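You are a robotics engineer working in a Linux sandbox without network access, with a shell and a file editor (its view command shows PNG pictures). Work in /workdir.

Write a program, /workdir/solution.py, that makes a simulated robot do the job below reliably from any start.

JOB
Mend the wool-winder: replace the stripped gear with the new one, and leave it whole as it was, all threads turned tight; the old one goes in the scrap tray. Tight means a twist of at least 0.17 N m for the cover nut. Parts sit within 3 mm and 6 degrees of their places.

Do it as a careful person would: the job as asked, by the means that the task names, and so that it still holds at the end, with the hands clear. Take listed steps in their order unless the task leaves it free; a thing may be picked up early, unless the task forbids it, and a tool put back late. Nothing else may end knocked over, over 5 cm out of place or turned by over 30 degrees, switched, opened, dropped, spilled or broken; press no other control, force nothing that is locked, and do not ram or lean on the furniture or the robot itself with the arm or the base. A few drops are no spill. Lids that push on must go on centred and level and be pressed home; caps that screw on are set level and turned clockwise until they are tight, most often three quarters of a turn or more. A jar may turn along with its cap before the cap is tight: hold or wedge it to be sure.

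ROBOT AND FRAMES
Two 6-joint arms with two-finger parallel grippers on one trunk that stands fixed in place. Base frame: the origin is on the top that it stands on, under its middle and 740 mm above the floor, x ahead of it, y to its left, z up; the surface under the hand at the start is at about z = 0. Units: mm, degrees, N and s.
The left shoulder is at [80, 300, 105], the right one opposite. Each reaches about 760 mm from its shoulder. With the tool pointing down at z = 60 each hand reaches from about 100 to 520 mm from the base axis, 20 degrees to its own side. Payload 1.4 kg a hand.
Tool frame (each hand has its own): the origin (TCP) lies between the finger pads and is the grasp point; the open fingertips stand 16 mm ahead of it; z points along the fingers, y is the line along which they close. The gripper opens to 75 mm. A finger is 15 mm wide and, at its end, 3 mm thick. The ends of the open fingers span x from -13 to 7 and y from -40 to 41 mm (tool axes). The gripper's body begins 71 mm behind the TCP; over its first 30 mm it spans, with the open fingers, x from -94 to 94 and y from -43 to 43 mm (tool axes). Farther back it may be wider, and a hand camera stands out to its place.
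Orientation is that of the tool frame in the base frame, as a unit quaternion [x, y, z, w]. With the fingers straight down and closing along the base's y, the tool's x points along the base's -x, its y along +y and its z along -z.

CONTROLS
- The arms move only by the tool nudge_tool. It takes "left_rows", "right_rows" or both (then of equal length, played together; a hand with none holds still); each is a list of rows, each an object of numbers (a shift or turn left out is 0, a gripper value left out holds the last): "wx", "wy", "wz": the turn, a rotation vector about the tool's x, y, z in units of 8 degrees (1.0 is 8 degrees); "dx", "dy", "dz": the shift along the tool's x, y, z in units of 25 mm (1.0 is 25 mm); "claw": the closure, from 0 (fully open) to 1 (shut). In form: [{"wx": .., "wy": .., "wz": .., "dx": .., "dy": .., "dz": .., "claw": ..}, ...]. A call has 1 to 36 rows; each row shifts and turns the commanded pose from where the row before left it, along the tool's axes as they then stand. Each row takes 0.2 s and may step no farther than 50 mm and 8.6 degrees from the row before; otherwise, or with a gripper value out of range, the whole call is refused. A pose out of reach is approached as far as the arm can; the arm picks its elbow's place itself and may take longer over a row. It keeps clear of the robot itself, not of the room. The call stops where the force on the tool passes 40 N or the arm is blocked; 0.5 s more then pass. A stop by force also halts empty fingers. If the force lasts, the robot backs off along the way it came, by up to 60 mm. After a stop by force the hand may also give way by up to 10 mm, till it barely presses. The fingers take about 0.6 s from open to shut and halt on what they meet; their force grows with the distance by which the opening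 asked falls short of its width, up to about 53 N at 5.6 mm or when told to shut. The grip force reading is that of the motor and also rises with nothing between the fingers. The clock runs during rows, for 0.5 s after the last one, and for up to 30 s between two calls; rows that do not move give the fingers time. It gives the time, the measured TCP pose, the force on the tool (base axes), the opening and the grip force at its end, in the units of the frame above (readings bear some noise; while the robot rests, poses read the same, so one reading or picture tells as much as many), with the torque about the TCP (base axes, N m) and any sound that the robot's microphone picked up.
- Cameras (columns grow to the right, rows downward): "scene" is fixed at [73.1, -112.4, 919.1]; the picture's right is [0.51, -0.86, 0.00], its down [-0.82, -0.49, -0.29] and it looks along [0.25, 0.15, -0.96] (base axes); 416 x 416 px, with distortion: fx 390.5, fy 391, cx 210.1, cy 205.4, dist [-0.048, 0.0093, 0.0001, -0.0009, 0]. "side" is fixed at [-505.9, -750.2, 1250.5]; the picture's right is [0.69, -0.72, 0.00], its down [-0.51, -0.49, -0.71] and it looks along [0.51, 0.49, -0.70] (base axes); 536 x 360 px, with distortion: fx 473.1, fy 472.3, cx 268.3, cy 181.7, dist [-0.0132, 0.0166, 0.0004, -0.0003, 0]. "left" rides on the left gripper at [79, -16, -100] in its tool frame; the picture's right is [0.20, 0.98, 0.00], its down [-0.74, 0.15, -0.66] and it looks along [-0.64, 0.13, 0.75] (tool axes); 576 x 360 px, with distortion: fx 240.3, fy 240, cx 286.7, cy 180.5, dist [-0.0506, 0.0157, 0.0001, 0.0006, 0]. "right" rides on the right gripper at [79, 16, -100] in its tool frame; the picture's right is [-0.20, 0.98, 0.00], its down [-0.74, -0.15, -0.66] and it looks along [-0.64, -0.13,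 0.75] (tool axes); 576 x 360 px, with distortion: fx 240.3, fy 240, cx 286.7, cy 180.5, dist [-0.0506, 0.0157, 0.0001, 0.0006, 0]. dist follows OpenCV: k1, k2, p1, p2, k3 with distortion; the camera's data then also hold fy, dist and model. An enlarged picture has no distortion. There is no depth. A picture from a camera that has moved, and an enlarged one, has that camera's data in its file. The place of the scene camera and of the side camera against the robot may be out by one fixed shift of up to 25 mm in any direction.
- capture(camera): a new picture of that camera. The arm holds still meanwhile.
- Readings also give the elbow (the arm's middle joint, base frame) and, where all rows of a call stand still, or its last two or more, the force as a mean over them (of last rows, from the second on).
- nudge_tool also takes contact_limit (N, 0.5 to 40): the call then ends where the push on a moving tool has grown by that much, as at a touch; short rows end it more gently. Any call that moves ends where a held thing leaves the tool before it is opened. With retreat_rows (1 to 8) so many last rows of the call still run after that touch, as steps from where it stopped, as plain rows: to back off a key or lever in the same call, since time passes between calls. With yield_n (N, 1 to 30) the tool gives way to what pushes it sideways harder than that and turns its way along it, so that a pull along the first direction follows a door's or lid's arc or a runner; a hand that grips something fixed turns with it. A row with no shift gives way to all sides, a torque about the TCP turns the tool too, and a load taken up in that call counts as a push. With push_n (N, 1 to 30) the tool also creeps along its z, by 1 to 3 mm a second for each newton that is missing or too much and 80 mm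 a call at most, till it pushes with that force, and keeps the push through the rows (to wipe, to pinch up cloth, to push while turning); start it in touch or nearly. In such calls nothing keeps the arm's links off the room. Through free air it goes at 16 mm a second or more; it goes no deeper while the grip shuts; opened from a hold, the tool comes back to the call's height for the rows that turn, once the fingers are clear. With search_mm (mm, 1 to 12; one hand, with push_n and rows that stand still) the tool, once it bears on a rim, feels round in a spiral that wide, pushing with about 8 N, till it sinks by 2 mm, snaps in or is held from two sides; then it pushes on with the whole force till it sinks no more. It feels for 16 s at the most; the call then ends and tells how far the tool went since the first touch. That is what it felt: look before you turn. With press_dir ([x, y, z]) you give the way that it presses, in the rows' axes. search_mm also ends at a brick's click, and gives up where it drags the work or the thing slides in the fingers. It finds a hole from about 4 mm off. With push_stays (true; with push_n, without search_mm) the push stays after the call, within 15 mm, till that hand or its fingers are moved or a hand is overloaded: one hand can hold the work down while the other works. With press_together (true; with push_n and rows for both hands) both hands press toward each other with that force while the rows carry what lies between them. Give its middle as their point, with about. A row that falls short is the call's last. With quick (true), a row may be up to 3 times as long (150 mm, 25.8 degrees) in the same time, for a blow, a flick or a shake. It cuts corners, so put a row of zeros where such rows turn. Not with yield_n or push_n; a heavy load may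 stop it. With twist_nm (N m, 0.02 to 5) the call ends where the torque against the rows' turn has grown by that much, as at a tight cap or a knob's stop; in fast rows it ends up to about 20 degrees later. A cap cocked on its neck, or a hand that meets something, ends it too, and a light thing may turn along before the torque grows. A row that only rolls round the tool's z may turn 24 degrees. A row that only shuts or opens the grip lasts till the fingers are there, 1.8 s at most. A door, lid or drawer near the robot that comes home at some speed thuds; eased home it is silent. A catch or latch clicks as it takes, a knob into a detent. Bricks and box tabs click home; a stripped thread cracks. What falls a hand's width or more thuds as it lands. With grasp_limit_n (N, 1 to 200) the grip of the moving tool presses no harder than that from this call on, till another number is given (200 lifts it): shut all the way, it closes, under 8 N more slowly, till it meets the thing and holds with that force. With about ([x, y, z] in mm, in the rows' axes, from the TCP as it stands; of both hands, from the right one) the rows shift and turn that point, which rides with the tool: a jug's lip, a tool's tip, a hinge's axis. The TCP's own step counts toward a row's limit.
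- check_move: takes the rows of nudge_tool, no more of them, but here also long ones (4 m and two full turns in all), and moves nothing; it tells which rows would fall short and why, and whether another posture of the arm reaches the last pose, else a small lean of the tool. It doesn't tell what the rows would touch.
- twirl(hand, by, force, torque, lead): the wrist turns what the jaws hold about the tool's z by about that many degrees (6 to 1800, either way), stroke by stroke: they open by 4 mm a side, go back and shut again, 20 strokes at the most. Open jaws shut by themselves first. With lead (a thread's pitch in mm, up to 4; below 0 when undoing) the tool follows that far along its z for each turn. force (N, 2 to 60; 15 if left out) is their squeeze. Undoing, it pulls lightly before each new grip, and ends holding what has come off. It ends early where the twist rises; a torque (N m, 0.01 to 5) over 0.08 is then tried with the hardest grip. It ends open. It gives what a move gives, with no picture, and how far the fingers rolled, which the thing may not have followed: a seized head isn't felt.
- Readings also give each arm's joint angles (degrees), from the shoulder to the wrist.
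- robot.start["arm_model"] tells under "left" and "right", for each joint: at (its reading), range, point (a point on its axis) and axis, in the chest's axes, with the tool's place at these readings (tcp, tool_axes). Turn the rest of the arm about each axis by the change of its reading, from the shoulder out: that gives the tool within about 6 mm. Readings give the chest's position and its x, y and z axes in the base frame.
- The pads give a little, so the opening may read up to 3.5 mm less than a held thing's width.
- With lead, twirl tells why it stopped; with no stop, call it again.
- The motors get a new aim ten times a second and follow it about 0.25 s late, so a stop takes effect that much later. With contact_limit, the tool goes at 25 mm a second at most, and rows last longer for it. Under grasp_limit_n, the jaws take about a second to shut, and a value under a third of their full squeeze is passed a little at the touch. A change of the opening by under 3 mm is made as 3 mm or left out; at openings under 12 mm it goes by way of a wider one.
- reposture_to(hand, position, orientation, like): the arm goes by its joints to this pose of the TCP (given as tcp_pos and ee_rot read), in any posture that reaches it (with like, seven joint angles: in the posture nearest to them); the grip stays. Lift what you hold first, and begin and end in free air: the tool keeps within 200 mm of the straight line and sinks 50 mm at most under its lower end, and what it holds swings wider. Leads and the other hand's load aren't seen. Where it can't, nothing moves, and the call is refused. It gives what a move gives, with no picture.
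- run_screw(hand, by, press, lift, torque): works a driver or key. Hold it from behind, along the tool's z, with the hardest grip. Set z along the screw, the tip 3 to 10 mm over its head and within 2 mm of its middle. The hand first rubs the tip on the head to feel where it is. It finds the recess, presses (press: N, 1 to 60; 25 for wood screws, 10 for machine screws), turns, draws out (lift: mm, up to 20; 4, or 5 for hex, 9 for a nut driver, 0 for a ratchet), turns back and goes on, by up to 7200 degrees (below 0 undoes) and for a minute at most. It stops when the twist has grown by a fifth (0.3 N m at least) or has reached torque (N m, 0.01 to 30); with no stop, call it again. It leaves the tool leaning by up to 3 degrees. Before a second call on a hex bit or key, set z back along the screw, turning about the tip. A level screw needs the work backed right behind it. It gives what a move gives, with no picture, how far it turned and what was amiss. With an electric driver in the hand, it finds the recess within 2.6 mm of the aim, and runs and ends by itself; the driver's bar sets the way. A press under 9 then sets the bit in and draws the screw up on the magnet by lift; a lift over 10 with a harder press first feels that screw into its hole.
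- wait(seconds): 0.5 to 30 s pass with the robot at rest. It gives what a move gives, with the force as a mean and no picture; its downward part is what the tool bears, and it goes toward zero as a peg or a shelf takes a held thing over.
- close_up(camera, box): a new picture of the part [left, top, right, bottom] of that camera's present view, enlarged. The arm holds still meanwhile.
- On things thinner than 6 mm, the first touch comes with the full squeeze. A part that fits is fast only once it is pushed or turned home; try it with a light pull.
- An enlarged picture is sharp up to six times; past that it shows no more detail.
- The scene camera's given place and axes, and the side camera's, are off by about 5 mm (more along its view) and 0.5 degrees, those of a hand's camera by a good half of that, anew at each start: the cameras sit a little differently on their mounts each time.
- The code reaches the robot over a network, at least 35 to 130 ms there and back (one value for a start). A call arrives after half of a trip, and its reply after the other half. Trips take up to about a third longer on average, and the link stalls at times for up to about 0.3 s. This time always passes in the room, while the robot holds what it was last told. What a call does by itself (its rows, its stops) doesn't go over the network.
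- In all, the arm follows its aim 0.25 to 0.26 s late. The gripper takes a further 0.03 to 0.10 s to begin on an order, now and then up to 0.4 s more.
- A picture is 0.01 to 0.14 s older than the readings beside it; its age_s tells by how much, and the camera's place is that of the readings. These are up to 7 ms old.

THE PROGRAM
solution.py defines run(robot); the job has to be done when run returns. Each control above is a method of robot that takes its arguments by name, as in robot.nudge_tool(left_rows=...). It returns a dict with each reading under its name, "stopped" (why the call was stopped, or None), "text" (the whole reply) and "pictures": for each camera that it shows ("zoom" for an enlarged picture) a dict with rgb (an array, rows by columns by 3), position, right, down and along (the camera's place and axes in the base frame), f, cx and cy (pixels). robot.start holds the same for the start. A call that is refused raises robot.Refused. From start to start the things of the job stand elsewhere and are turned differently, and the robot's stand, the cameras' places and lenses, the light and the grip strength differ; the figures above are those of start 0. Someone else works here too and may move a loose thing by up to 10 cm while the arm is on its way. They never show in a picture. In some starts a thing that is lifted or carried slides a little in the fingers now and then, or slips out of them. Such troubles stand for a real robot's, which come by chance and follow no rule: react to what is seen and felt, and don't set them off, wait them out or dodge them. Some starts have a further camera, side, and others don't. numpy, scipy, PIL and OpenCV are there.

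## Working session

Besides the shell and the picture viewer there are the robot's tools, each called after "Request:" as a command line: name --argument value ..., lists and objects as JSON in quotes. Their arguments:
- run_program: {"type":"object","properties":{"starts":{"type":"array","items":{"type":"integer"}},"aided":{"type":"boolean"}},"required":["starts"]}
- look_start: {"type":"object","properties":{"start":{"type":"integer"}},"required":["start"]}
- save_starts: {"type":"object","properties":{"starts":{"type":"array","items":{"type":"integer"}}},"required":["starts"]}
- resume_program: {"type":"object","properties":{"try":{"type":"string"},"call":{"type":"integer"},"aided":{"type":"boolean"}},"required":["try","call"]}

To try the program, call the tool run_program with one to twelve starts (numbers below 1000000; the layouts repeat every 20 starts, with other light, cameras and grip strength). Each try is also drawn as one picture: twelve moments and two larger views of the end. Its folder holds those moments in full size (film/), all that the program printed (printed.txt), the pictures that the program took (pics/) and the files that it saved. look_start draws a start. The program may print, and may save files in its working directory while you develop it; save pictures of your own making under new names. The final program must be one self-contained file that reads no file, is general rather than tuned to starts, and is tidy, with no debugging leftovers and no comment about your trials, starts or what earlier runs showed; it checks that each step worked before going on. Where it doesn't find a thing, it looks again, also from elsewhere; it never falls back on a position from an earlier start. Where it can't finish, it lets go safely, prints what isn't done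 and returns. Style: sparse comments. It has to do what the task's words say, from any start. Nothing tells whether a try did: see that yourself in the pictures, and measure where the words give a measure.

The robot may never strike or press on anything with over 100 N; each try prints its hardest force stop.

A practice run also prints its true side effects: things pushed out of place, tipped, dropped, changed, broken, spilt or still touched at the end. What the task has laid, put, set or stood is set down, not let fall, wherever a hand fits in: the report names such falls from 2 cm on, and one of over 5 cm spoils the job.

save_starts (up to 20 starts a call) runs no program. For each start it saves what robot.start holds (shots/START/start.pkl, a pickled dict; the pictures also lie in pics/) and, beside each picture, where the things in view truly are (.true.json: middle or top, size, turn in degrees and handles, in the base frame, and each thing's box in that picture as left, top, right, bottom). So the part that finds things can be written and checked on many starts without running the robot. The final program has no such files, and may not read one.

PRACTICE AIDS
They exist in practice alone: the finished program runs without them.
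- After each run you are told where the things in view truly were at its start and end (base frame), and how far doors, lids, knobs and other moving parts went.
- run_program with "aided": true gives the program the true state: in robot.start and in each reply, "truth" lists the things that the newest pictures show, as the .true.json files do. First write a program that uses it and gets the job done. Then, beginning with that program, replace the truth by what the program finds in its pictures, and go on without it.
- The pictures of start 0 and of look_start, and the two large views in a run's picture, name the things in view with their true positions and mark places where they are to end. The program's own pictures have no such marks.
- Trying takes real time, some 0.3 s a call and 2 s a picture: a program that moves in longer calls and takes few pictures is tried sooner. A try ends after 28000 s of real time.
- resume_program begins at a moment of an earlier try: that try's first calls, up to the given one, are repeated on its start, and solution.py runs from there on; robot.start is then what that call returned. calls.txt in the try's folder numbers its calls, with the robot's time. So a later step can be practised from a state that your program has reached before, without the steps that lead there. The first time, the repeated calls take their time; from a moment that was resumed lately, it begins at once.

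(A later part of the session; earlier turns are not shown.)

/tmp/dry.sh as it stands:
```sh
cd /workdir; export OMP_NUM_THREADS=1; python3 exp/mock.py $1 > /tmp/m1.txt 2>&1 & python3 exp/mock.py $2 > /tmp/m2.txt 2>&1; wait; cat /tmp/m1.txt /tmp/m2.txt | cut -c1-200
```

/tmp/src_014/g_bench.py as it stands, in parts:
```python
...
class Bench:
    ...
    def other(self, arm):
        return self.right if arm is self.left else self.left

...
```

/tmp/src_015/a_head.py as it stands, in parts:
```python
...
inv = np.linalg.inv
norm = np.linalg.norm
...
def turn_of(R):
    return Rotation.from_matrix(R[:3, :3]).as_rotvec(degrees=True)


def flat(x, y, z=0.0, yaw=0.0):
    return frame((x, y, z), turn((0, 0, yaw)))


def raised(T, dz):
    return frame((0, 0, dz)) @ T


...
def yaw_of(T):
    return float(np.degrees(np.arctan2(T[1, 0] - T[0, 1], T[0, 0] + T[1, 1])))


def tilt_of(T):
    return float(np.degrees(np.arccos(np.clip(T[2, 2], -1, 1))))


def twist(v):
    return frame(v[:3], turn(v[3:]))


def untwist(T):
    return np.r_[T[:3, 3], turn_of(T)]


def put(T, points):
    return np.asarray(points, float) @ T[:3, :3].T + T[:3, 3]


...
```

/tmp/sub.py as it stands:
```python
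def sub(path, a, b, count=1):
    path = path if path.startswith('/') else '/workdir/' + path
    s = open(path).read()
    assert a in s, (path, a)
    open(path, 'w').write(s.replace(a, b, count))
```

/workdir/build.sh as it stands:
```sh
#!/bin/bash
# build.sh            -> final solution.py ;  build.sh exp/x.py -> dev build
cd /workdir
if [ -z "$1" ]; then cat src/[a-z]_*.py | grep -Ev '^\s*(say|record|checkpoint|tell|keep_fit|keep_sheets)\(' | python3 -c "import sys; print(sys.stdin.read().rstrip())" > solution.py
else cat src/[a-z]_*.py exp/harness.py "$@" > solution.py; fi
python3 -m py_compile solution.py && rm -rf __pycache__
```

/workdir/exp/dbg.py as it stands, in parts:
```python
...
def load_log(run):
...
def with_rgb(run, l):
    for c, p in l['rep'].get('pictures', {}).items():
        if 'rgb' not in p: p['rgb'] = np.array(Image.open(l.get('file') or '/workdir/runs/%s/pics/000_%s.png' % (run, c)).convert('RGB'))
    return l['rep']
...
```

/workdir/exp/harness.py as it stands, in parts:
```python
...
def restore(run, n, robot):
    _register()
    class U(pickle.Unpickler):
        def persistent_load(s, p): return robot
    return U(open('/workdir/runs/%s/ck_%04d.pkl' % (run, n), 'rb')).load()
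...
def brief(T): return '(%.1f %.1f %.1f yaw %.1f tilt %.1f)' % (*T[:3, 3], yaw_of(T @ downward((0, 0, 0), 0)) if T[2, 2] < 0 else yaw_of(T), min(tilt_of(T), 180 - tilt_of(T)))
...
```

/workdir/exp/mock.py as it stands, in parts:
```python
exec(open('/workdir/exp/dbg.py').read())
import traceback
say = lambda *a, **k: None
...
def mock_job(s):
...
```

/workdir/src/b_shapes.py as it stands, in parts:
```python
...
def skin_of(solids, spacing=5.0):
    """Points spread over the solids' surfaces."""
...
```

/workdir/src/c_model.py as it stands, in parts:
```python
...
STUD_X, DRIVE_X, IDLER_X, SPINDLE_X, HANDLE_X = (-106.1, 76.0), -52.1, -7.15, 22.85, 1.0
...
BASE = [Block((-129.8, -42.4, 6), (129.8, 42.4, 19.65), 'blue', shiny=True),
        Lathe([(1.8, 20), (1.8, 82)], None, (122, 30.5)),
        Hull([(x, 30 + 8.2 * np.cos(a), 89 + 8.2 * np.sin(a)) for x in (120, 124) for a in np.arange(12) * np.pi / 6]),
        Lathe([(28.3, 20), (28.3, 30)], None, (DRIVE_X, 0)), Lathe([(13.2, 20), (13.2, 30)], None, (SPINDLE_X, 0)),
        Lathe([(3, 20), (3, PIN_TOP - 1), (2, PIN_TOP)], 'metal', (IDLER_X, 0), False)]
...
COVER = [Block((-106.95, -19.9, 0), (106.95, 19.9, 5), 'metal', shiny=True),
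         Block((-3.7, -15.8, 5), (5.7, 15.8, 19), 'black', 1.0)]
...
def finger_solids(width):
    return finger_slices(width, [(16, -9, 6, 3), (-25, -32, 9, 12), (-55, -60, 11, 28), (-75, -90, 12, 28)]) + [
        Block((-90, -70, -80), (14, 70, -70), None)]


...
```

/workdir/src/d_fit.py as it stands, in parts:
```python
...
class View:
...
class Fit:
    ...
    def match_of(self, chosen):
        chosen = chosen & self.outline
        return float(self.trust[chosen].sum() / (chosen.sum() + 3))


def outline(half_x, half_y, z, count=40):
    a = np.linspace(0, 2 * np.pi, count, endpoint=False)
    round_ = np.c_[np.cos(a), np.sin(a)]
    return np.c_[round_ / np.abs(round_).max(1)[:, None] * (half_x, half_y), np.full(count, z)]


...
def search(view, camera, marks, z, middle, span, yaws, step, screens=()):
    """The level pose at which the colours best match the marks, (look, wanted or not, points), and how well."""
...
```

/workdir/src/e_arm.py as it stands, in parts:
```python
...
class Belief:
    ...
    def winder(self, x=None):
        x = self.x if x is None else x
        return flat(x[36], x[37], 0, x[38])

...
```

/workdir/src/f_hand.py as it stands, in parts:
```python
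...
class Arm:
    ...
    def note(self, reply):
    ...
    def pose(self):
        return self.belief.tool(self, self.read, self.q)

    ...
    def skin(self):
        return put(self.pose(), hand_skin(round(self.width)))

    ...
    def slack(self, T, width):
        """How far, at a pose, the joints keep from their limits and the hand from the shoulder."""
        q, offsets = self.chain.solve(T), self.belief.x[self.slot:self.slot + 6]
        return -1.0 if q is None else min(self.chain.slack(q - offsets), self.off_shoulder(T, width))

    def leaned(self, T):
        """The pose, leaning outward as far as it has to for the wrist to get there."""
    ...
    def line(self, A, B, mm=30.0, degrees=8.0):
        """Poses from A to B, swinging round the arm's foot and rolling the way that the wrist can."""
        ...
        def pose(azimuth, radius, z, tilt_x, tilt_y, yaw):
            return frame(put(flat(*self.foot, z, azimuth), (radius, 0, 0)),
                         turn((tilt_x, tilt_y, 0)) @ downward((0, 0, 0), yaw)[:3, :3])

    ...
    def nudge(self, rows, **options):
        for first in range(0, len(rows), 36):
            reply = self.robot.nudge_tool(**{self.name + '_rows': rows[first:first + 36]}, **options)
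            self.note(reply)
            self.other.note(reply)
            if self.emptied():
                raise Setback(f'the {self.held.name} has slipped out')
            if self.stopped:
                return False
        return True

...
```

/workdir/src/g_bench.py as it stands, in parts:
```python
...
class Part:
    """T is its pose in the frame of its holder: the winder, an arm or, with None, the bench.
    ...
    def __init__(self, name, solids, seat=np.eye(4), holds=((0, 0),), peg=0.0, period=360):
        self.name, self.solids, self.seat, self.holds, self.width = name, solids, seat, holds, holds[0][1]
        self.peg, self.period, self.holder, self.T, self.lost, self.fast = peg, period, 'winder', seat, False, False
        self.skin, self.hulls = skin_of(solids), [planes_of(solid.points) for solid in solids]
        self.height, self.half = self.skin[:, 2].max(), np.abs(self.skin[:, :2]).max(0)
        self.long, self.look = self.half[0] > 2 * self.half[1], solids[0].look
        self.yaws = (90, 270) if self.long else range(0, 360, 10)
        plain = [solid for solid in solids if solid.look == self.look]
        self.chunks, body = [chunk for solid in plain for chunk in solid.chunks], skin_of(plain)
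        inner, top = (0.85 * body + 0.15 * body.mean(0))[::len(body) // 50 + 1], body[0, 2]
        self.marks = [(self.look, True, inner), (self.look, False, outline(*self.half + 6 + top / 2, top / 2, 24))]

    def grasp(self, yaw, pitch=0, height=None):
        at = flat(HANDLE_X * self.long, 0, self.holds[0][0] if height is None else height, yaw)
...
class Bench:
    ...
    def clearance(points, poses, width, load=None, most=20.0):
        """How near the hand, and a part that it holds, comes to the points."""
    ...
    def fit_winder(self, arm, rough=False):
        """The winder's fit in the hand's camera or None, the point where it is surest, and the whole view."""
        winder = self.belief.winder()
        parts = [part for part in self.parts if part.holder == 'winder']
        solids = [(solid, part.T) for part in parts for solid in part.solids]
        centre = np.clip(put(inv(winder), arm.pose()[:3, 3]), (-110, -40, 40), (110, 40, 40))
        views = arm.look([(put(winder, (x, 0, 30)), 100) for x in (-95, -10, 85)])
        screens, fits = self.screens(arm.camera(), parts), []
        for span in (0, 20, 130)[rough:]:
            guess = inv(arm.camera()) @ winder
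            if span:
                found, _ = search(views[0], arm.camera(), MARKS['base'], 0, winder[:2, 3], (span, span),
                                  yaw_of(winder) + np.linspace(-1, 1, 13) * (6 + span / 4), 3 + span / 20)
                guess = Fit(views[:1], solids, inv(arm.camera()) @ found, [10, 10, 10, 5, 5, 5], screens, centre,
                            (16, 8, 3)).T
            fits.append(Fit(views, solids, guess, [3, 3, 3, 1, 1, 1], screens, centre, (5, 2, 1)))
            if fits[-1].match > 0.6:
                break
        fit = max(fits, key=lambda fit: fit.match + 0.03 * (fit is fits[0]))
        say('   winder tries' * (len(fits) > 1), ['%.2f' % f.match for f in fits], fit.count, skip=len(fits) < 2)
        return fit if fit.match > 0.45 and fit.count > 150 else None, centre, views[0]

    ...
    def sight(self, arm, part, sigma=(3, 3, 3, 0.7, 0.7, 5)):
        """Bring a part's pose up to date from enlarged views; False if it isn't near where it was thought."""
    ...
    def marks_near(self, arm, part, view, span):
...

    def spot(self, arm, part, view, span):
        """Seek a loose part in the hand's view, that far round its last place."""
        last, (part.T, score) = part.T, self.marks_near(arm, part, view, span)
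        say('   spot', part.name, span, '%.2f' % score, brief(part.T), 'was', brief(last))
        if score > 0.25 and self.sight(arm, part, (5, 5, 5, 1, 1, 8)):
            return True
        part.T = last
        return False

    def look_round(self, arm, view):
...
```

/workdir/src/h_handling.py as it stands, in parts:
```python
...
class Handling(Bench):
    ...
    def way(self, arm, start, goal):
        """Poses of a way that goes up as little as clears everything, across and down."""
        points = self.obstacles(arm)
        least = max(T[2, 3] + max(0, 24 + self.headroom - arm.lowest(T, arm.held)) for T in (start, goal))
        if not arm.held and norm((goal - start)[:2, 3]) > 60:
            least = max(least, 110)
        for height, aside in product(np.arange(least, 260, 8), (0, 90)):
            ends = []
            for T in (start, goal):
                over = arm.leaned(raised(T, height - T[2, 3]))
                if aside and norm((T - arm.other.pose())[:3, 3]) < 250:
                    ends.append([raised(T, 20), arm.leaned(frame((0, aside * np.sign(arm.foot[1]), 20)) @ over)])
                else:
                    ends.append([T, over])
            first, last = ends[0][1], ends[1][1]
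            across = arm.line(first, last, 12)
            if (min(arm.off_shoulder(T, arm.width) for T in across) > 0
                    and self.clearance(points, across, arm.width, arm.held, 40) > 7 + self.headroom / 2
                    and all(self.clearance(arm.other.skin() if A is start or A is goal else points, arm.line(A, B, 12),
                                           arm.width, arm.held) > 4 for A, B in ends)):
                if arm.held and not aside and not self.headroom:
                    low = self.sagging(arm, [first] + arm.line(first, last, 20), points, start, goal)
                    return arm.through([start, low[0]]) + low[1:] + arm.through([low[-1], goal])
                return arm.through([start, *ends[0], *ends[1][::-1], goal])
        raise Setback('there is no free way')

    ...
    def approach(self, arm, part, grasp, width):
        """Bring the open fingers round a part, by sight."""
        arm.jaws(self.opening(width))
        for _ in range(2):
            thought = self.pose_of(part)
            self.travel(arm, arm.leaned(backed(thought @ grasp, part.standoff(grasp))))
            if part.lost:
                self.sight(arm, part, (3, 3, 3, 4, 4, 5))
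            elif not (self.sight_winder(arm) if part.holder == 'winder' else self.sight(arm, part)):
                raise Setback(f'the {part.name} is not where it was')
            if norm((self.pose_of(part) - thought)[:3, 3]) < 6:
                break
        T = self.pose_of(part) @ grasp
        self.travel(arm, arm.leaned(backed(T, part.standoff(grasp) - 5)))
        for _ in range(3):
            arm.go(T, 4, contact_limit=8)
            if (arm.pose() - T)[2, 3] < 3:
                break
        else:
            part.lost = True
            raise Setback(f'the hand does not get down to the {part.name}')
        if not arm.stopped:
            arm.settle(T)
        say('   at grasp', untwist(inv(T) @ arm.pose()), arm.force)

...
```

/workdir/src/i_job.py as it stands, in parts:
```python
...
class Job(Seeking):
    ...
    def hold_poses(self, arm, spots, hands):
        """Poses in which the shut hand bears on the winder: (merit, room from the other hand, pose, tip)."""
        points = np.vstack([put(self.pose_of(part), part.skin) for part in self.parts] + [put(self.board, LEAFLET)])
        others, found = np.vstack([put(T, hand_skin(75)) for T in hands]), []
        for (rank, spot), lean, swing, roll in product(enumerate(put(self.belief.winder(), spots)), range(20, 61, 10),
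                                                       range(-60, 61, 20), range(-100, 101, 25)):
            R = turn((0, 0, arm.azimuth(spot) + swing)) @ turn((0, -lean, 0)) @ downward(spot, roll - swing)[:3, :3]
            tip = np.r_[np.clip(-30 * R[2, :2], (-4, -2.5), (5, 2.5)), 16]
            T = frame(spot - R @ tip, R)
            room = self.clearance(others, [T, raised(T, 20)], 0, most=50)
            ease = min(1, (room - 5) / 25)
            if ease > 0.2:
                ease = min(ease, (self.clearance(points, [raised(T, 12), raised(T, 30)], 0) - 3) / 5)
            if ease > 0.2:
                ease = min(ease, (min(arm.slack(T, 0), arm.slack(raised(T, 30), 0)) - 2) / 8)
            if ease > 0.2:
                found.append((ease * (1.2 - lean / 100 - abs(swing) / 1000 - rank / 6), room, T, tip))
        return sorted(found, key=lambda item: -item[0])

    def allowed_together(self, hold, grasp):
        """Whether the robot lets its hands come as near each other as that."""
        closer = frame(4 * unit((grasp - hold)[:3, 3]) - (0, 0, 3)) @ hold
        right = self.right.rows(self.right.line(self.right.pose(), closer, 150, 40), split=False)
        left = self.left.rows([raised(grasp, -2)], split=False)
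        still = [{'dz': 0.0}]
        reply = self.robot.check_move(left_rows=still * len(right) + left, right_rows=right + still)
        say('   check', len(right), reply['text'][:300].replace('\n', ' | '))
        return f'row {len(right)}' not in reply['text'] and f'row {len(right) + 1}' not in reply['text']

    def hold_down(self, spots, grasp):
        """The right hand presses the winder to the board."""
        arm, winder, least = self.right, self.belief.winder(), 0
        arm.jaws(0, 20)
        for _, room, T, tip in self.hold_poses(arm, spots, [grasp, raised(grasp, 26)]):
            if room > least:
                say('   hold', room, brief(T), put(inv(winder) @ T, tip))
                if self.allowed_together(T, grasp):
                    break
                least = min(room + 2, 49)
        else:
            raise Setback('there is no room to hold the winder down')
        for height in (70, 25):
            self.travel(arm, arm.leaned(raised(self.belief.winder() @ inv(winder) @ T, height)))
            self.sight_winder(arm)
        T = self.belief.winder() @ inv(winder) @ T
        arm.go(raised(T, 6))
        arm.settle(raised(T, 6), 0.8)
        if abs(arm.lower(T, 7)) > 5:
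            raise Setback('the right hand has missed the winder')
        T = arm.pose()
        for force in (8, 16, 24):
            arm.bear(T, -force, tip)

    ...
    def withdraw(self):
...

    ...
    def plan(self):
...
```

View /workdir/pics/m.png

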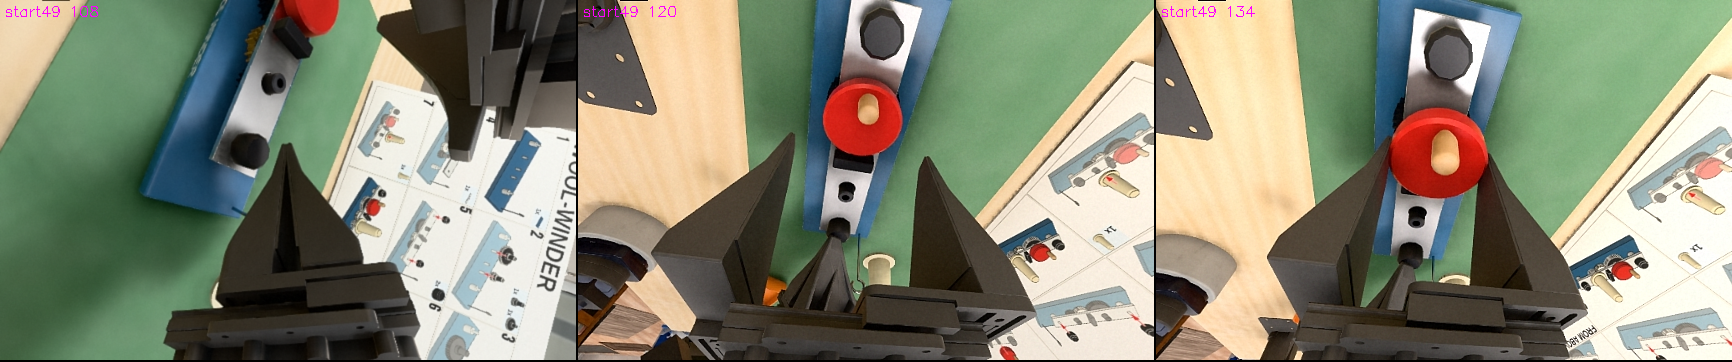

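```bash
cd /workdir && cat exp/dbg.py | head -70; cat > /tmp/hd2.py <<'E'
import sys,glob
exec(open('/workdir/exp/dbg.py').read())
for d in sorted(glob.glob('/workdir/runs/018_start*')):
    run=d.split('/')[-1]
    L=load_log(run)
    cks=sorted(int(f[-8:-4]) for f in glob.glob(d+'/ck_*.pkl'))
    out=[]
    for i,l in enumerate(L[:200]):
        rows=l['kw'].get('right_rows') if l['name']=='nudge_tool' else None
        if rows and len(rows)==5 and not l['kw'].get('contact_limit'):
            S=np.eye(4)
            for w in rows: S=S@twist(np.array([w.get(k,0) for k in ('dx','dy','dz','wx','wy','wz')])*(25,25,25,8,8,8))
            if abs(norm(S[:3,3])-12)<0.3:
                job=restore(run,max(c for c in cks if c<l['n']),None)
                res=[]
                last=[k for k in L[:i] if k['name']=='nudge_tool' and k['kw'].get('right_rows') and k['kw'].get('contact_limit')][-1]
                pressed=[k for k in L[:i] if k['name']=='nudge_tool' and k['kw'].get('left_rows')][-1]
                for rep in (last['rep'],pressed['rep']):
                    job.right.note(rep); T=job.right.pose()
                    G=put(job.belief.winder(),skin_of(BASE[1:3],2)); G=G[G[:,2]>24]
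                    res.append('%.0f'%job.clearance(G,[T],0,most=40))
                out.append((l['n'],res,put(inv(job.belief.winder())@T,(0,0,16)).round()))
    print(run,out)
E
python3 /tmp/hd2.py
```

```text
import pickle, glob, sys, time
from PIL import Image
for f in sorted(glob.glob('/workdir/src/[a-z]_*.py')): exec(compile(open(f).read(), f, 'exec'))
np.set_printoptions(precision=2, suppress=True, linewidth=170)
def show(fit, k=0, scale=2.0, crop=True):
    p = fit.probes[k]; v = p.view
    im = cv2.resize(v.rgb, None, fx=scale, fy=scale, interpolation=cv2.INTER_CUBIC)
    uv = (v.project(put(fit.T, p.rows[:, :3])) + .5) * scale - .5
    t = p.weigh(fit.T, 0.3)[1]
    for q, w in zip(uv, t):
        cv2.circle(im, tuple(np.int32(q * 16)), 16, (255, 255, 0) if w > .5 else (255, 0, 255), -1, cv2.LINE_AA, 4)
    if crop:
        lo = np.maximum(uv.min(0) - 25, 0).astype(int); hi = (uv.max(0) + 25).astype(int)
        im = im[lo[1]:hi[1], lo[0]:hi[0]]
    return im
def wire(im, v, T, solid, scale, col=(0, 255, 255)):
    uv = (v.project(put(T, solid.points)) + .5) * scale - .5
    cv2.polylines(im, [cv2.convexHull(np.int32(uv * 16))], True, col, 1, cv2.LINE_AA, 4)
def sheet(ims, out='/workdir/pics/m.png', width=1900):
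    x = y = h = 0; pos = []
    for im in ims:
        if x + im.shape[1] > width and x: x = 0; y += h; h = 0
        pos.append((x, y)); x += im.shape[1] + 2; h = max(h, im.shape[0] + 2)
    W = Image.new('RGB', (max(p[0] + im.shape[1] for p, im in zip(pos, ims)), y + h))
    for p, im in zip(pos, ims): W.paste(Image.fromarray(np.ascontiguousarray(im)), p)
    W.save(out)
def shots(run, h='left'):
    """groups of pictures at one hand pose: (index, reading, [views], truth)"""
    L = pickle.load(open(f'/workdir/runs/{run}/log.pkl', 'rb')); out = []; last = None; fresh = True
    for i, l in enumerate(L):
        r = l['rep']
        if h + '_tcp_pos' in r: last = r; fresh = True
        if l['kw'].get('camera') == h:
            if fresh: out.append((i, last, [], r.get('truth'))); fresh = False
            out[-1][2].append(View(list(r['pictures'].values())[0]))
    return out
def tool_of(r, h='left'): return frame(r[h + '_tcp_pos'], Rotation.from_quat(r[h + '_ee_rot']).as_matrix())
OFFLINE = True
os_ = __import__('os')
exec(compile(open('/workdir/exp/harness.py').read(), 'harness', 'exec'))
def load_log(run):
    L = []
    with open(f'/workdir/runs/{run}/log.pkl', 'rb') as f:
        while True:
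            try: L.append(pickle.load(f))
            except EOFError: break
    files = sorted(glob.glob(f'/workdir/runs/{run}/pics/*.png'), key=lambda f: int(f.split('/')[-1].split('_')[0]))
    todo = [l for l in L[1:] if l['rep']['pictures']]
    later = [f for f in files if not f.split('/')[-1].startswith('000_')]
    if not 0 <= len(later) - len(todo) <= 1: print('pictures', len(later), 'calls', len(todo))
    for l, f in zip(todo, later[-len(todo):] if len(later) > len(todo) else later): l['file'] = f
    return L
def with_rgb(run, l):
    for c, p in l['rep'].get('pictures', {}).items():
        if 'rgb' not in p: p['rgb'] = np.array(Image.open(l.get('file') or '/workdir/runs/%s/pics/000_%s.png' % (run, c)).convert('RGB'))
    return l['rep']
class Replay:
    """gives the logged replies in order"""
    Refused = RuntimeError
    def __init__(s, run, n=0):
        s.run, s.L, s.n, s.t = run, {l['n']: l for l in load_log(run)}, n, 0
        s.start = with_rgb(run, s.L[0]) if 0 in s.L else None
    def __getattr__(s, name):
        def call(**kw):
            s.n += 1; l = s.L[s.n]; assert l['name'] == name, (s.n, l['name'], name)
            s.last = with_rgb(s.run, l); return s.last
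        return call
def replay(run, n): return restore(run, n, Replay(run, n))
import json
def truths(s):
018_start25 [(80, ['18', '22'], array([114.,  -8.,  19.])), (134, ['2', '-3'], array([77.,  3., 61.]))]
018_start44 [(84, ['13', '13'], array([104.,  -2.,  15.])), (139, ['14', '12'], array([71.,  3., 60.]))]
018_start46 [(80, ['13', '15'], array([115.,  -7.,  18.])), (137, ['5', '5'], array([76.,  3., 62.]))]
018_start47 [(86, ['14', '17'], array([116.,  -4.,  17.])), (138, ['13', '10'], array([74.,  5., 62.]))]
018_start48 [(83, ['13', '15'], array([114.,  -4.,  19.])), (136, ['-1', '-6'], array([75., -0., 58.]))]
018_start49 [(82, ['9', '12'], array([113.,  -3.,  17.])), (137, ['4', '1'], array([74., -5., 57.]))]
018_start50 [(84, ['12', '13'], array([115.,  -5.,  17.])), (133, ['2', '-0'], array([76., -0., 60.]))]
018_start54 [(86, ['12', '10'], array([111., -11.,  17.])), (141, ['3', '1'], array([76.,  3., 57.]))]
018_start55 [(81, ['18', '21'], array([120., -11.,  15.])), (134, ['10', '7'], array([71.,  3., 57.]))]
018_start56 [(81, ['16', '17'], array([111.,  -6.,  17.])), (138, ['6', '1'], array([76.,  6., 61.]))]
018_start57 [(87, ['24', '27'], array([112.,  -8.,  19.])), (141, ['1', '-6'], array([77.,  4., 59.]))]
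018_start58 [(86, ['6', '10'], array([111., -13.,  14.])), (137, ['7', '9'], array([74.,  3., 58.]))]
```

```bash
cd /workdir && cp -r src /tmp/src_018 && cat /tmp/sub.py && cat > /tmp/p1.py <<'E'
exec(open('/tmp/sub.py').read())
sub('src/i_job.py', """            if ease > 0.2:
                ease = min(ease, (min(arm.slack(T, 0)""", """            if ease > 0.2:
                ease = min(ease, self.clearance(points[points[:, 2] > spot[2] + 3], [raised(T, -4), raised(T, 4)], 0) / 10)
            if ease > 0.2:
                ease = min(ease, (min(arm.slack(T, 0)""")
sub('src/g_bench.py', """        return fit if fit.match > 0.45 and fit.count > 150 else None, centre, views[0]""",
"""        good = fit.count > 150 and (fit.match > 0.45 or fit.match > 0.3 and fit.match_of(fit.outline) > 0.65)
        return fit if good else None, centre, views[0]""")
E
python3 /tmp/p1.py
cat > /tmp/hp.py <<'E'
import sys
sys.argv=sys.argv[:1]+[]
exec(open('/workdir/exp/mock.py').read())
for s in map(int,os.environ['S'].split()):
    job=mock_job(s); job.withdraw(); out=[]
    hp=job.hold_poses
    def spy(arm,spots,hands):
        f=hp(arm,spots,hands)
        if f:
            m,room,T,tip=f[0]; G=put(job.belief.winder(),skin_of(BASE[1:3],2)); G=G[G[:,2]>24]
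            out.append('n%d merit %.2f room %.0f lean %.0f x%.0f guide %.0f'%(len(f),m,room,180-tilt_of(T),put(inv(job.belief.winder())@T,tip)[0],job.clearance(G,[T],0,most=40)))
        else: out.append('NONE')
        return f
    job.hold_poses=spy
    for what,step,*things in job.plan()[1:3]:
        try: step(*things)
        except Setback as e: out.append(str(e))
    print(s,out,job.robot.notes[:2]); sys.stdout.flush()
E
export OMP_NUM_THREADS=1; S="0 2 4 6 8 10 12 14 16 18" python3 /tmp/hp.py > /tmp/m1.txt 2>&1 & S="1 3 5 7 9 11 13 15 17 19" python3 /tmp/hp.py > /tmp/m2.txt 2>&1; wait; cat /tmp/m1.txt /tmp/m2.txt | cut -c1-220
```

```text
def sub(path, a, b, count=1):
    path = path if path.startswith('/') else '/workdir/' + path
    s = open(path).read()
    assert a in s, (path, a)
    open(path, 'w').write(s.replace(a, b, count))
0 ['n69 merit 0.78 room 30 lean 40 x112 guide 16', 'n52 merit 0.56 room 29 lean 40 x76 guide 18'] []
2 ['n76 merit 0.80 room 33 lean 40 x112 guide 25', 'n49 merit 0.53 room 34 lean 50 x76 guide 24'] []
4 ['n72 merit 0.77 room 30 lean 40 x112 guide 17', 'n55 merit 0.63 room 28 lean 30 x76 guide 15'] []
6 ['n61 merit 0.75 room 30 lean 40 x112 guide 15', 'n33 merit 0.47 room 29 lean 50 x76 guide 17'] []
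8 ['n85 merit 0.78 room 31 lean 40 x112 guide 13', 'n40 merit 0.50 room 32 lean 50 x76 guide 13'] []
10 ['n56 merit 0.73 room 28 lean 40 x112 guide 18', 'n46 merit 0.57 room 30 lean 40 x76 guide 15'] []
12 ['n102 merit 0.80 room 32 lean 40 x112 guide 13', 'n45 merit 0.51 room 33 lean 50 x76 guide 26'] []
14 ['n67 merit 0.80 room 33 lean 40 x112 guide 12', 'n75 merit 0.62 room 29 lean 40 x76 guide 15'] []
16 ['n68 merit 0.78 room 30 lean 40 x112 guide 16', 'n40 merit 0.48 room 29 lean 50 x76 guide 14'] []
18 ['n85 merit 0.80 room 31 lean 40 x112 guide 14', 'n76 merit 0.56 room 28 lean 40 x76 guide 15'] []
1 ['n70 merit 0.80 room 33 lean 40 x112 guide 12', 'n125 merit 0.63 room 32 lean 40 x76 guide 12'] []
3 ['n87 merit 0.80 room 31 lean 40 x112 guide 16', 'n40 merit 0.47 room 28 lean 50 x76 guide 30'] [' hands 7', ' hands 7']
5 ['n76 merit 0.76 room 29 lean 40 x112 guide 19', 'n63 merit 0.61 room 30 lean 30 x76 guide 12'] []
7 ['n80 merit 0.80 room 31 lean 40 x112 guide 15', 'n65 merit 0.69 room 30 lean 30 x76 guide 13'] []
9 ['n104 merit 0.80 room 33 lean 40 x112 guide 11', 'n43 merit 0.53 room 31 lean 50 x76 guide 27'] []
11 ['n82 merit 0.80 room 33 lean 40 x112 guide 12', 'n126 merit 0.63 room 31 lean 40 x76 guide 14'] []
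13 ['n103 merit 0.80 room 30 lean 40 x112 guide 14', 'n52 merit 0.61 room 30 lean 40 x76 guide 17'] []
15 ['n107 merit 0.80 room 32 lean 40 x112 guide 14', 'n39 merit 0.51 room 31 lean 50 x76 guide 27'] []
17 ['n92 merit 0.80 room 30 lean 40 x112 guide 15', 'n51 merit 0.60 room 29 lean 40 x76 guide 18'] []
19 ['n50 merit 0.80 room 35 lean 40 x112 guide 17', 'n42 merit 0.44 room 27 lean 50 x76 guide 11'] []
```

```bash
cd /workdir && cat > /tmp/cm.py <<'E'
import sys,glob
exec(open('/workdir/exp/dbg.py').read())
def recs(run):
    out=[]
    with open(f'/workdir/runs/{run}/fits.pkl','rb') as f:
        while True:
            try: out.append(pickle.load(f))
            except EOFError: return out
for d in sorted(glob.glob('/workdir/runs/018_start*')+glob.glob('/workdir/runs/015_start*')):
    run=d.split('/')[-1]; L={l['n']:l for l in load_log(run)}
    job=restore(run,min(int(f[-8:-4]) for f in glob.glob(d+'/ck_*.pkl')),None)
    R=[r for r in recs(run) if r['name']=='cover' and r['holder'] is None]
    for k,r in enumerate(R):
        n=r['n']-3
        if L[n]['name']!='capture' or k==0: continue
        good=[q for q in R[k:k+3] if q['match']>0.6]
        if not good: continue
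        truth=good[0]['camera']@good[0]['T']
        view=View(list(with_rgb(run,L[n])['pictures'].values())[0]); cam=r['camera']; back=inv(cam)
        screens=[(s,back@T) for i,(p,T) in enumerate(zip(job.parts,r['poses'])) if i!=r['index'] for s in p.solids]+[(s,back@T) for T,w in r['tools'] for s in finger_solids(round(w))]
        base=Part('cover',COVER).marks; out=[]
        for marks in (base, base[:2]+[('black',True,outline(3,12,16,12)+(HANDLE_X,0,0))]):
            for span,off in ((16,(3,-2)),(130,(60,-50))):
                T,s=search(view,cam,marks,truth[2,3],truth[:2,3]+off,(span,span),yaw_of(truth)+2+np.linspace(-1,1,13)*(6+span/3),4,screens)
                e=untwist(inv(truth)@T); out.append('%.2f (%4.0f %4.0f %4.0f)'%(s,e[0],e[1],e[5]))
        print(run,n,'on board' if truth[2,3]>3 else 'table   ',' | '.join(out)); sys.stdout.flush()
E
python3 /tmp/cm.py
```

```text
015_start21 498 on board 0.52 (  -1    3   -1) | 0.57 ( -19  177   35) | 0.52 (  -0    1   -3) | 0.52 (   0    1   -0)
015_start22 586 on board 0.52 (   2    4   10) | 0.57 (   5    4   20) | 0.51 (  -0   -2   11) | 0.51 (   0    0    4)
015_start23 662 on board 0.65 (   3    1    2) | 0.65 (   3    1    2) | 0.60 (  -1   -1    1) | 0.59 (  -1   -1    0)
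015_start25 783 on board 0.78 (  -6    2    1) | 0.77 (  -5    2    2) | 0.75 (  -2    0    1) | 0.75 (  -2    1    2)
015_start31 553 on board 0.45 (  25   -4   -4) | 0.61 ( -13  191   13) | 0.42 (   0    1   -1) | 0.42 (   1    1    1)
015_start31 561 on board 0.41 (  -2   -2   -5) | 0.54 (  51  213   33) | 0.39 (  -1   -1   -5) | 0.39 (  -1   -0   -1)
015_start32 607 on board 0.71 ( -12    2    2) | 0.71 ( -11    1    2) | 0.62 (   2    1    2) | 0.63 (   2    1    2)
015_start32 615 on board 0.62 (  -2    2    1) | 0.61 (  -2    3    1) | 0.60 (  -0    2    1) | 0.59 (   0    2    1)
015_start33 574 on board 0.58 (   1   -6   -7) | 0.57 (  -5    7   16) | 0.57 (  -0   -6   -7) | 0.57 (   0   -7   -8)
015_start39 612 on board 0.70 ( -11    3    1) | 0.70 ( -11    4    2) | 0.68 (  -1    4    3) | 0.66 (  -1    3    3)
018_start25 540 on board 0.76 (  -4    2    1) | 0.76 (  -4    2    1) | 0.75 (  -3    0   -0) | 0.75 (  -3    0   -0)
018_start44 596 on board 0.56 (  20    2    1) | 0.55 (  -2    2    1) | 0.53 (   1   -1   -1) | 0.53 (   1   -1    0)
018_start44 622 on board 0.55 (   5   -3    1) | 0.54 (   4   -3   -0) | 0.39 (  -6    0   -1) | 0.38 (  -6    1   -0)
018_start44 654 on board 0.63 (  -7    4    1) | 0.62 (  -8    3    1) | 0.57 (  -0    1    0) | 0.58 (   0    1    1)
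018_start46 542 on board 0.51 (   5    2   -1) | 0.56 ( 112   11   30) | 0.49 (   1    0   -4) | 0.47 (   1   -0   -3)
018_start46 571 on board 0.49 (  17    5    1) | 0.53 ( 192   14  -36) | 0.40 (   2    2    1) | 0.39 (   2    2   -1)
018_start46 597 on board 0.41 (   4   -3    1) | 0.47 (  62  102  -31) | 0.30 (  -5    2    7) | 0.30 (  -5    0    6)
018_start46 632 on board 0.48 (   4    1   -2) | 0.52 (  98   97  -33) | 0.48 (  -1    0   -2) | 0.47 (  -1    0   -2)
018_start47 553 on board 0.34 (  -2    1   14) | 0.48 (-142    8   31) | 0.27 (   5   -1   -1) | 0.29 (   5   -6   21)
018_start47 561 on board 0.40 (  -3   -0   -1) | 0.50 (-165   79   -5) | 0.34 (   2   -1   -4) | 0.35 (   3   -2   -8)
018_start48 579 on board 0.63 (   4   -1   -0) | 0.63 (   4   -1    0) | 0.57 (  -1   -1   -1) | 0.57 (  -1   -0   -1)
018_start49 603 on board 0.40 (  15   -9   13) | 0.56 (  35  138    1) | 0.35 (   1    2   -1) | 0.37 (   0   -7  -10)
018_start50 577 on board 0.59 (   3    2    1) | 0.59 (   3    2    1) | 0.54 (  -1    0   -1) | 0.54 (  -1    1   -2)
018_start54 547 on board 0.48 (   2    4    1) | 0.65 (  -8  201   42) | 0.46 (   1   -4    4) | 0.46 (   1    2   -1)
018_start55 626 on board 0.58 (  -4    3    2) | 0.58 (  -3    4    3) | 0.47 (  -1    0    0) | 0.47 (  -1   -0    4)
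018_start56 557 on board 0.63 (   4   -0   -0) | 0.64 (   4   -1   -0) | 0.62 (   1   -2   -0) | 0.61 (   1   -1   -0)
018_start57 550 on board 0.68 (   1    1    1) | 0.70 ( -35    1    2) | 0.67 (  -1    0    0) | 0.66 (  -1    0    0)
018_start58 515 on board 0.37 (  -1   25   -3) | 0.53 ( -58   23   20) | 0.30 (   1    2   -4) | 0.29 (   1    0   -7)
```

```bash
cd /workdir && cat > /tmp/p2.py <<'E'
exec(open('/tmp/sub.py').read())
sub('src/g_bench.py', """top / 2, 24))]
""", """top / 2, 24))]
        self.marks += [('black', True, outline(3, 12, 16, 12) + (HANDLE_X, 0, 0))] * int(self.long)
""")
sub('src/g_bench.py', """        last, (part.T, score) = part.T, self.marks_near(arm, part, view, span)
        say('   spot', part.name, span, '%.2f' % score, brief(part.T), 'was', brief(last))
        if score > 0.25 and self.sight(arm, part, (5, 5, 5, 1, 1, 8)):
            return True
        part.T = last
        return False
""", """        last, (found, score) = part.T, self.marks_near(arm, part, view, span)
        say('   spot', part.name, span, '%.2f' % score, brief(found), 'was', brief(last))
        guesses = [found, last] if norm((found - last)[:2, 3]) < 10 else [found]
        if part.long:
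            guesses = guesses[::-1] + [found @ flat(0, 0, 0, yaw) for yaw in (-8, 8, -16, 16)]
        for guess in guesses if score > 0.22 else []:
            part.T = guess
            if self.sight(arm, part, (5, 5, 5, 1, 1, 8)):
                return True
        part.T = last
        return False
""")
E
python3 /tmp/p2.py; bash /tmp/dry.sh "0 2 4 6 8 10 12 14 16 18" "1 3 5 7 9 11 13 15 17 19"
```

```text
0 calls 572 t 1081 cpu 27 cone(370,372) wheel(250,338) nut(393,288) nut(416,215) cover(270,98) gear(232,-22) gear(373,-235)
    high {'conec': 68, 'wheelh': 76, 'nutc': 86, 'coverc': 70, 'gears': 67, 'gearn': 68} foot 167
2 calls 508 t 1032 cpu 27 cone(226,244) wheel(418,264) nut(323,290) nut(212,124) cover(379,61) gear(269,-69) gear(196,-122)
    high {'conec': 84, 'wheelh': 68, 'nutc': 68, 'coverc': 109, 'gears': 106, 'gearn': 107} foot 151
4 calls 544 t 1047 cpu 25 cone(202,34) wheel(230,263) nut(187,117) nut(404,89) cover(339,231) gear(241,-49) gear(161,-187)
    high {'conec': 68, 'wheelh': 76, 'nutc': 68, 'coverc': 70, 'gears': 67, 'gearn': 68} foot 132
6 calls 508 t 1022 cpu 26 cone(379,326) wheel(235,326) nut(223,242) nut(223,38) cover(343,194) gear(259,-34) gear(377,-281)
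    high {'conec': 68, 'wheelh': 76, 'nutc': 68, 'coverc': 70, 'gears': 67, 'gearn': 68} foot 150
8 calls 559 t 1051 cpu 27 cone(231,321) wheel(224,57) nut(210,140) nut(403,120) cover(352,275) gear(237,-39) gear(371,-249)
    high {'conec': 92, 'wheelh': 68, 'nutc': 68, 'coverc': 70, 'gears': 67, 'gearn': 68} foot 148
10 calls 532 t 1035 cpu 25 cone(207,63) wheel(396,333) nut(239,290) nut(277,25) cover(345,239) gear(216,-21) gear(354,-224)
    high {'conec': 68, 'wheelh': 68, 'nutc': 68, 'coverc': 70, 'gears': 67, 'gearn': 68} foot 167
12 calls 487 t 1019 cpu 28 cone(232,386) wheel(328,388) nut(257,327) nut(334,4) cover(247,182) gear(250,14) gear(352,-218)
    high {'conec': 92, 'wheelh': 76, 'nutc': 102, 'coverc': 70, 'gears': 67, 'gearn': 68} foot 167
14 calls 472 t 1031 cpu 31 cone(262,148) wheel(310,220) nut(394,196) nut(202,-104) cover(334,-32) gear(202,88) gear(223,-379)
    high {'conec': 68, 'wheelh': 76, 'nutc': 110, 'coverc': 109, 'gears': 67, 'gearn': 111} foot 162
16 calls 559 t 1053 cpu 30 cone(260,344) wheel(346,327) nut(377,246) nut(394,187) cover(232,112) gear(294,-51) gear(247,-243)
    high {'conec': 68, 'wheelh': 68, 'nutc': 70, 'coverc': 70, 'gears': 67, 'gearn': 68} foot 148
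18 calls 451 t 993 cpu 27 cone(335,402) wheel(217,372) nut(400,93) nut(368,19) cover(260,242) gear(310,-32) gear(225,-170)
    high {'conec': 92, 'wheelh': 76, 'nutc': 132, 'coverc': 70, 'gears': 67, 'gearn': 108} foot 145
1 calls 435 t 974 cpu 25 cone(230,354) wheel(327,413) nut(398,363) nut(213,55) cover(346,124) gear(356,4) gear(363,-159)
    high {'conec': 68, 'wheelh': 76, 'nutc': 110, 'coverc': 110, 'gears': 67, 'gearn': 68} foot 153
3 calls 544 t 1064 cpu 29 cone(231,314) wheel(397,260) nut(314,287) nut(404,104) cover(223,98) gear(217,-70) gear(237,-188)
    high {'conec': 92, 'wheelh': 68, 'nutc': 68, 'coverc': 70, 'gears': 67, 'gearn': 68} foot 146
     take the hand whee hands 7
     take the hand whee hands 6
5 calls 531 t 1035 cpu 26 cone(234,378) wheel(330,366) nut(234,282) nut(174,18) cover(318,210) gear(174,78) gear(330,-229)
    high {'conec': 68, 'wheelh': 68, 'nutc': 68, 'coverc': 70, 'gears': 67, 'gearn': 68} foot 156
7 calls 544 t 1057 cpu 29 cone(312,47) wheel(318,132) nut(395,65) nut(387,4) cover(277,201) gear(329,-24) gear(204,-367)
    high {'conec': 68, 'wheelh': 68, 'nutc': 78, 'coverc': 70, 'gears': 67, 'gearn': 68} foot 100
9 calls 508 t 1036 cpu 29 cone(360,12) wheel(364,468) nut(253,388) nut(277,39) cover(368,228) gear(227,-19) gear(166,-118)
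    high {'conec': 107, 'wheelh': 76, 'nutc': 94, 'coverc': 70, 'gears': 107, 'gearn': 107} foot 191
11 calls 456 t 989 cpu 27 cone(228,270) wheel(321,403) nut(383,320) nut(205,197) cover(339,92) gear(221,-30) gear(324,-255)
    high {'conec': 68, 'wheelh': 76, 'nutc': 68, 'coverc': 110, 'gears': 107, 'gearn': 68} foot 146
13 calls 519 t 1036 cpu 28 cone(353,13) wheel(364,363) nut(292,370) nut(255,30) cover(315,203) gear(260,-41) gear(373,-257)
    high {'conec': 76, 'wheelh': 68, 'nutc': 110, 'coverc': 70, 'gears': 106, 'gearn': 108} foot 142
15 calls 664 t 1149 cpu 31 cone(355,-5) wheel(201,396) nut(363,296) nut(380,201) cover(308,197) gear(236,-35) gear(371,-324)
    high {'conec': 107, 'wheelh': 76, 'nutc': 68, 'coverc': 70, 'gears': 107, 'gearn': 107} foot 123
17 calls 507 t 1025 cpu 28 cone(205,201) wheel(397,181) nut(384,252) nut(194,129) cover(352,24) gear(222,-86) gear(310,-340)
    high {'conec': 68, 'wheelh': 68, 'nutc': 68, 'coverc': 109, 'gears': 106, 'gearn': 68} foot 151
19 calls 572 t 1083 cpu 27 cone(361,248) wheel(264,282) nut(422,189) nut(423,93) cover(255,102) gear(246,-54) gear(172,7)
    high {'conec': 99, 'wheelh': 76, 'nutc': 70, 'coverc': 70, 'gears': 67, 'gearn': 68} foot 178
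```

```bash
cd /workdir && cat > /tmp/h3.py <<'E'
import sys
sys.argv=sys.argv[:1]
exec(open('/workdir/exp/mock.py').read())
for s in (3,19,6):
    job=mock_job(s); job.withdraw()
    tr=job.travel
    def spy(arm,goal):
        start=arm.pose()
        near = norm((goal - start)[:2, 3]) < 15 and norm(turn_of(inv(start) @ goal)) < 10
        poses = arm.line(start, goal) if near else job.way(arm, start, goal)
        c=[job.clearance(arm.other.skin(),[arm.leaned(T)],arm.width,None,40) for T in poses]
        if min(c)<25: print(s,arm.name,brief(start),brief(goal),np.round(c))
        tr(arm,goal)
    job.travel=spy
    for what,step,*things in job.plan()[1:3]: step(*things)
E
python3 /tmp/h3.py
```

```text
3 left (299.3 154.0 108.0 yaw -87.0 tilt 0.0) (299.3 154.0 108.0 yaw -87.0 tilt 0.0) [7. 7.]
3 left (299.3 154.0 108.0 yaw -87.0 tilt 0.0) (299.3 154.0 103.0 yaw -87.0 tilt 0.0) [8. 8.]
3 right (299.6 17.3 87.1 yaw 153.0 tilt 50.0) (210.0 -490.0 150.0 yaw -50.0 tilt 0.0) [29. 28. 27. 22. 30. 30. 38. 40. 40. 40. 40. 40. 40. 40. 40. 40. 40. 40. 40. 40. 40. 40. 40. 40. 40. 40. 40. 40. 40. 40. 40. 40.]
19 right (210.0 -490.0 150.0 yaw -50.0 tilt 0.0) (315.1 -90.4 104.3 yaw -34.9 tilt 40.0) [40. 40. 40. 40. 40. 40. 40. 40. 40. 40. 40. 40. 27. 16. 11. 18. 32. 39.]
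19 right (315.1 -90.4 46.3 yaw -34.9 tilt 40.0) (210.0 -490.0 150.0 yaw -50.0 tilt 0.0) [39. 32. 16. 10.  8. 12. 21. 40. 40. 40. 40. 40. 40. 40. 40. 40. 40. 40. 40. 40.]
19 left (334.7 81.0 108.0 yaw -93.0 tilt 0.0) (334.7 81.0 108.0 yaw -93.0 tilt 0.0) [21. 21.]
19 left (334.7 81.0 108.0 yaw -93.0 tilt 0.0) (334.7 81.0 103.0 yaw -93.0 tilt 0.0) [19. 17.]
6 left (278.4 123.1 108.0 yaw -54.0 tilt 0.0) (278.4 123.1 108.0 yaw -54.0 tilt 0.0) [25. 25.]
6 left (278.4 123.1 108.0 yaw -54.0 tilt 0.0) (278.4 123.1 103.0 yaw -54.0 tilt 0.0) [22. 20.]
```

```bash
cd /workdir && cat > /tmp/p3.py <<'E'
exec(open('/tmp/sub.py').read())
sub('src/i_job.py', "spots, [grasp, raised(grasp, 26)]):", "spots, [grasp, raised(grasp, 26), self.left.pose()]):")
sub('src/h_handling.py', """                    and all(self.clearance(arm.other""", """                    and self.clearance(arm.other.skin(), across[2:-2], arm.width) > 15
                    and all(self.clearance(arm.other""")
E
python3 /tmp/p3.py; python3 /tmp/h3.py; export OMP_NUM_THREADS=1; S="0 2 4 6 8 10 12 14 16 18" python3 /tmp/hp.py > /tmp/m1.txt 2>&1 & S="1 3 5 7 9 11 13 15 17 19" python3 /tmp/hp.py > /tmp/m2.txt 2>&1; wait; cat /tmp/m1.txt /tmp/m2.txt | cut -c1-220
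```

```text
3 left (299.3 154.0 108.0 yaw -87.0 tilt 0.0) (299.3 154.0 108.0 yaw -87.0 tilt 0.0) [7. 7.]
3 left (299.3 154.0 108.0 yaw -87.0 tilt 0.0) (299.3 154.0 103.0 yaw -87.0 tilt 0.0) [8. 8.]
3 right (299.6 17.3 87.1 yaw 153.0 tilt 50.0) (210.0 -490.0 150.0 yaw -50.0 tilt 0.0) [29. 28. 27. 22. 30. 30. 38. 40. 40. 40. 40. 40. 40. 40. 40. 40. 40. 40. 40. 40. 40. 40. 40. 40. 40. 40. 40. 40. 40. 40. 40. 40.]
19 right (210.0 -490.0 150.0 yaw -50.0 tilt 0.0) (315.1 -90.4 104.3 yaw -34.9 tilt 40.0) [40. 40. 40. 40. 40. 40. 40. 40. 40. 40. 40. 40. 27. 16. 11. 18. 32. 39.]
19 left (334.7 81.0 108.0 yaw -93.0 tilt 0.0) (334.7 81.0 108.0 yaw -93.0 tilt 0.0) [21. 21.]
19 left (334.7 81.0 108.0 yaw -93.0 tilt 0.0) (334.7 81.0 103.0 yaw -93.0 tilt 0.0) [19. 17.]
6 left (278.4 123.1 108.0 yaw -54.0 tilt 0.0) (278.4 123.1 108.0 yaw -54.0 tilt 0.0) [25. 25.]
6 left (278.4 123.1 108.0 yaw -54.0 tilt 0.0) (278.4 123.1 103.0 yaw -54.0 tilt 0.0) [22. 20.]
0 ['n69 merit 0.78 room 30 lean 40 x112 guide 16', 'n52 merit 0.56 room 29 lean 40 x76 guide 18'] []
2 ['n76 merit 0.80 room 33 lean 40 x112 guide 25', 'n48 merit 0.53 room 34 lean 50 x76 guide 24'] []
4 ['n72 merit 0.77 room 30 lean 40 x112 guide 17', 'n55 merit 0.63 room 28 lean 30 x76 guide 15'] []
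6 ['n60 merit 0.75 room 30 lean 40 x112 guide 15', 'n32 merit 0.47 room 29 lean 50 x76 guide 17'] []
8 ['n85 merit 0.78 room 31 lean 40 x112 guide 13', 'n39 merit 0.50 room 32 lean 50 x76 guide 13'] []
10 ['n56 merit 0.73 room 28 lean 40 x112 guide 18', 'n45 merit 0.57 room 30 lean 40 x76 guide 15'] []
12 ['n102 merit 0.80 room 32 lean 40 x112 guide 13', 'n45 merit 0.51 room 33 lean 50 x76 guide 26'] []
14 ['n67 merit 0.80 room 33 lean 40 x112 guide 12', 'n75 merit 0.62 room 29 lean 40 x76 guide 15'] []
16 ['n68 merit 0.78 room 30 lean 40 x112 guide 16', 'n40 merit 0.48 room 29 lean 50 x76 guide 14'] []
18 ['n85 merit 0.80 room 31 lean 40 x112 guide 14', 'n76 merit 0.56 room 28 lean 40 x76 guide 15'] []
1 ['n70 merit 0.80 room 33 lean 40 x112 guide 12', 'n123 merit 0.63 room 32 lean 40 x76 guide 12'] []
3 ['n87 merit 0.80 room 31 lean 40 x112 guide 16', 'n38 merit 0.45 room 27 lean 50 x76 guide 30'] [' hands 7', ' hands 7']
5 ['n76 merit 0.76 room 29 lean 40 x112 guide 19', 'n60 merit 0.59 room 33 lean 40 x76 guide 14'] []
7 ['n80 merit 0.80 room 31 lean 40 x112 guide 15', 'n65 merit 0.69 room 30 lean 30 x76 guide 13'] []
9 ['n104 merit 0.80 room 33 lean 40 x112 guide 11', 'n43 merit 0.53 room 31 lean 50 x76 guide 27'] []
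11 ['n82 merit 0.80 room 33 lean 40 x112 guide 12', 'n122 merit 0.63 room 31 lean 40 x76 guide 14'] []
13 ['n103 merit 0.80 room 30 lean 40 x112 guide 14', 'n52 merit 0.61 room 30 lean 40 x76 guide 17'] []
15 ['n107 merit 0.80 room 32 lean 40 x112 guide 14', 'n38 merit 0.51 room 31 lean 50 x76 guide 27'] []
17 ['n92 merit 0.80 room 30 lean 40 x112 guide 15', 'n51 merit 0.60 room 29 lean 40 x76 guide 18'] []
19 ['n50 merit 0.80 room 35 lean 40 x112 guide 17', 'n40 merit 0.44 room 27 lean 50 x76 guide 11'] []
```

```bash
cd /workdir && ./build.sh && wc solution.py && awk 'length > 120 {print FILENAME": "FNR": "length}' solution.py; python3 -m pyflakes solution.py 2>&1 | head; python3 -m flake8 --version 2>&1 | head -1; grep -n "say\|tell(\|checkpoint\|brief\|time\b" solution.py; awk 'length > 120' solution.py
```

```text
  2028  12527 101484 solution.py
solution.py: 540: 123
solution.py: 626: 123
solution.py: 1433: 125
solution.py: 1703: 123
python3.13: No module named pyflakes
python3.13: No module named flake8
        small, colours = (cv2.resize(layer, tuple(size), interpolation=cv2.INTER_AREA) for layer in (view.smooth, colours))
        self.tool = frame(np.array(model['tcp']) + chest, Rotation.from_matrix(np.array(model['tool_axes']).T).as_matrix())
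        """Lower the held part onto its peg, trying anew if it lands on the peg's end; gives the tool's pose for its seat."""
                ease = min(ease, self.clearance(points[points[:, 2] > spot[2] + 3], [raised(T, -4), raised(T, 4)], 0) / 10)
```

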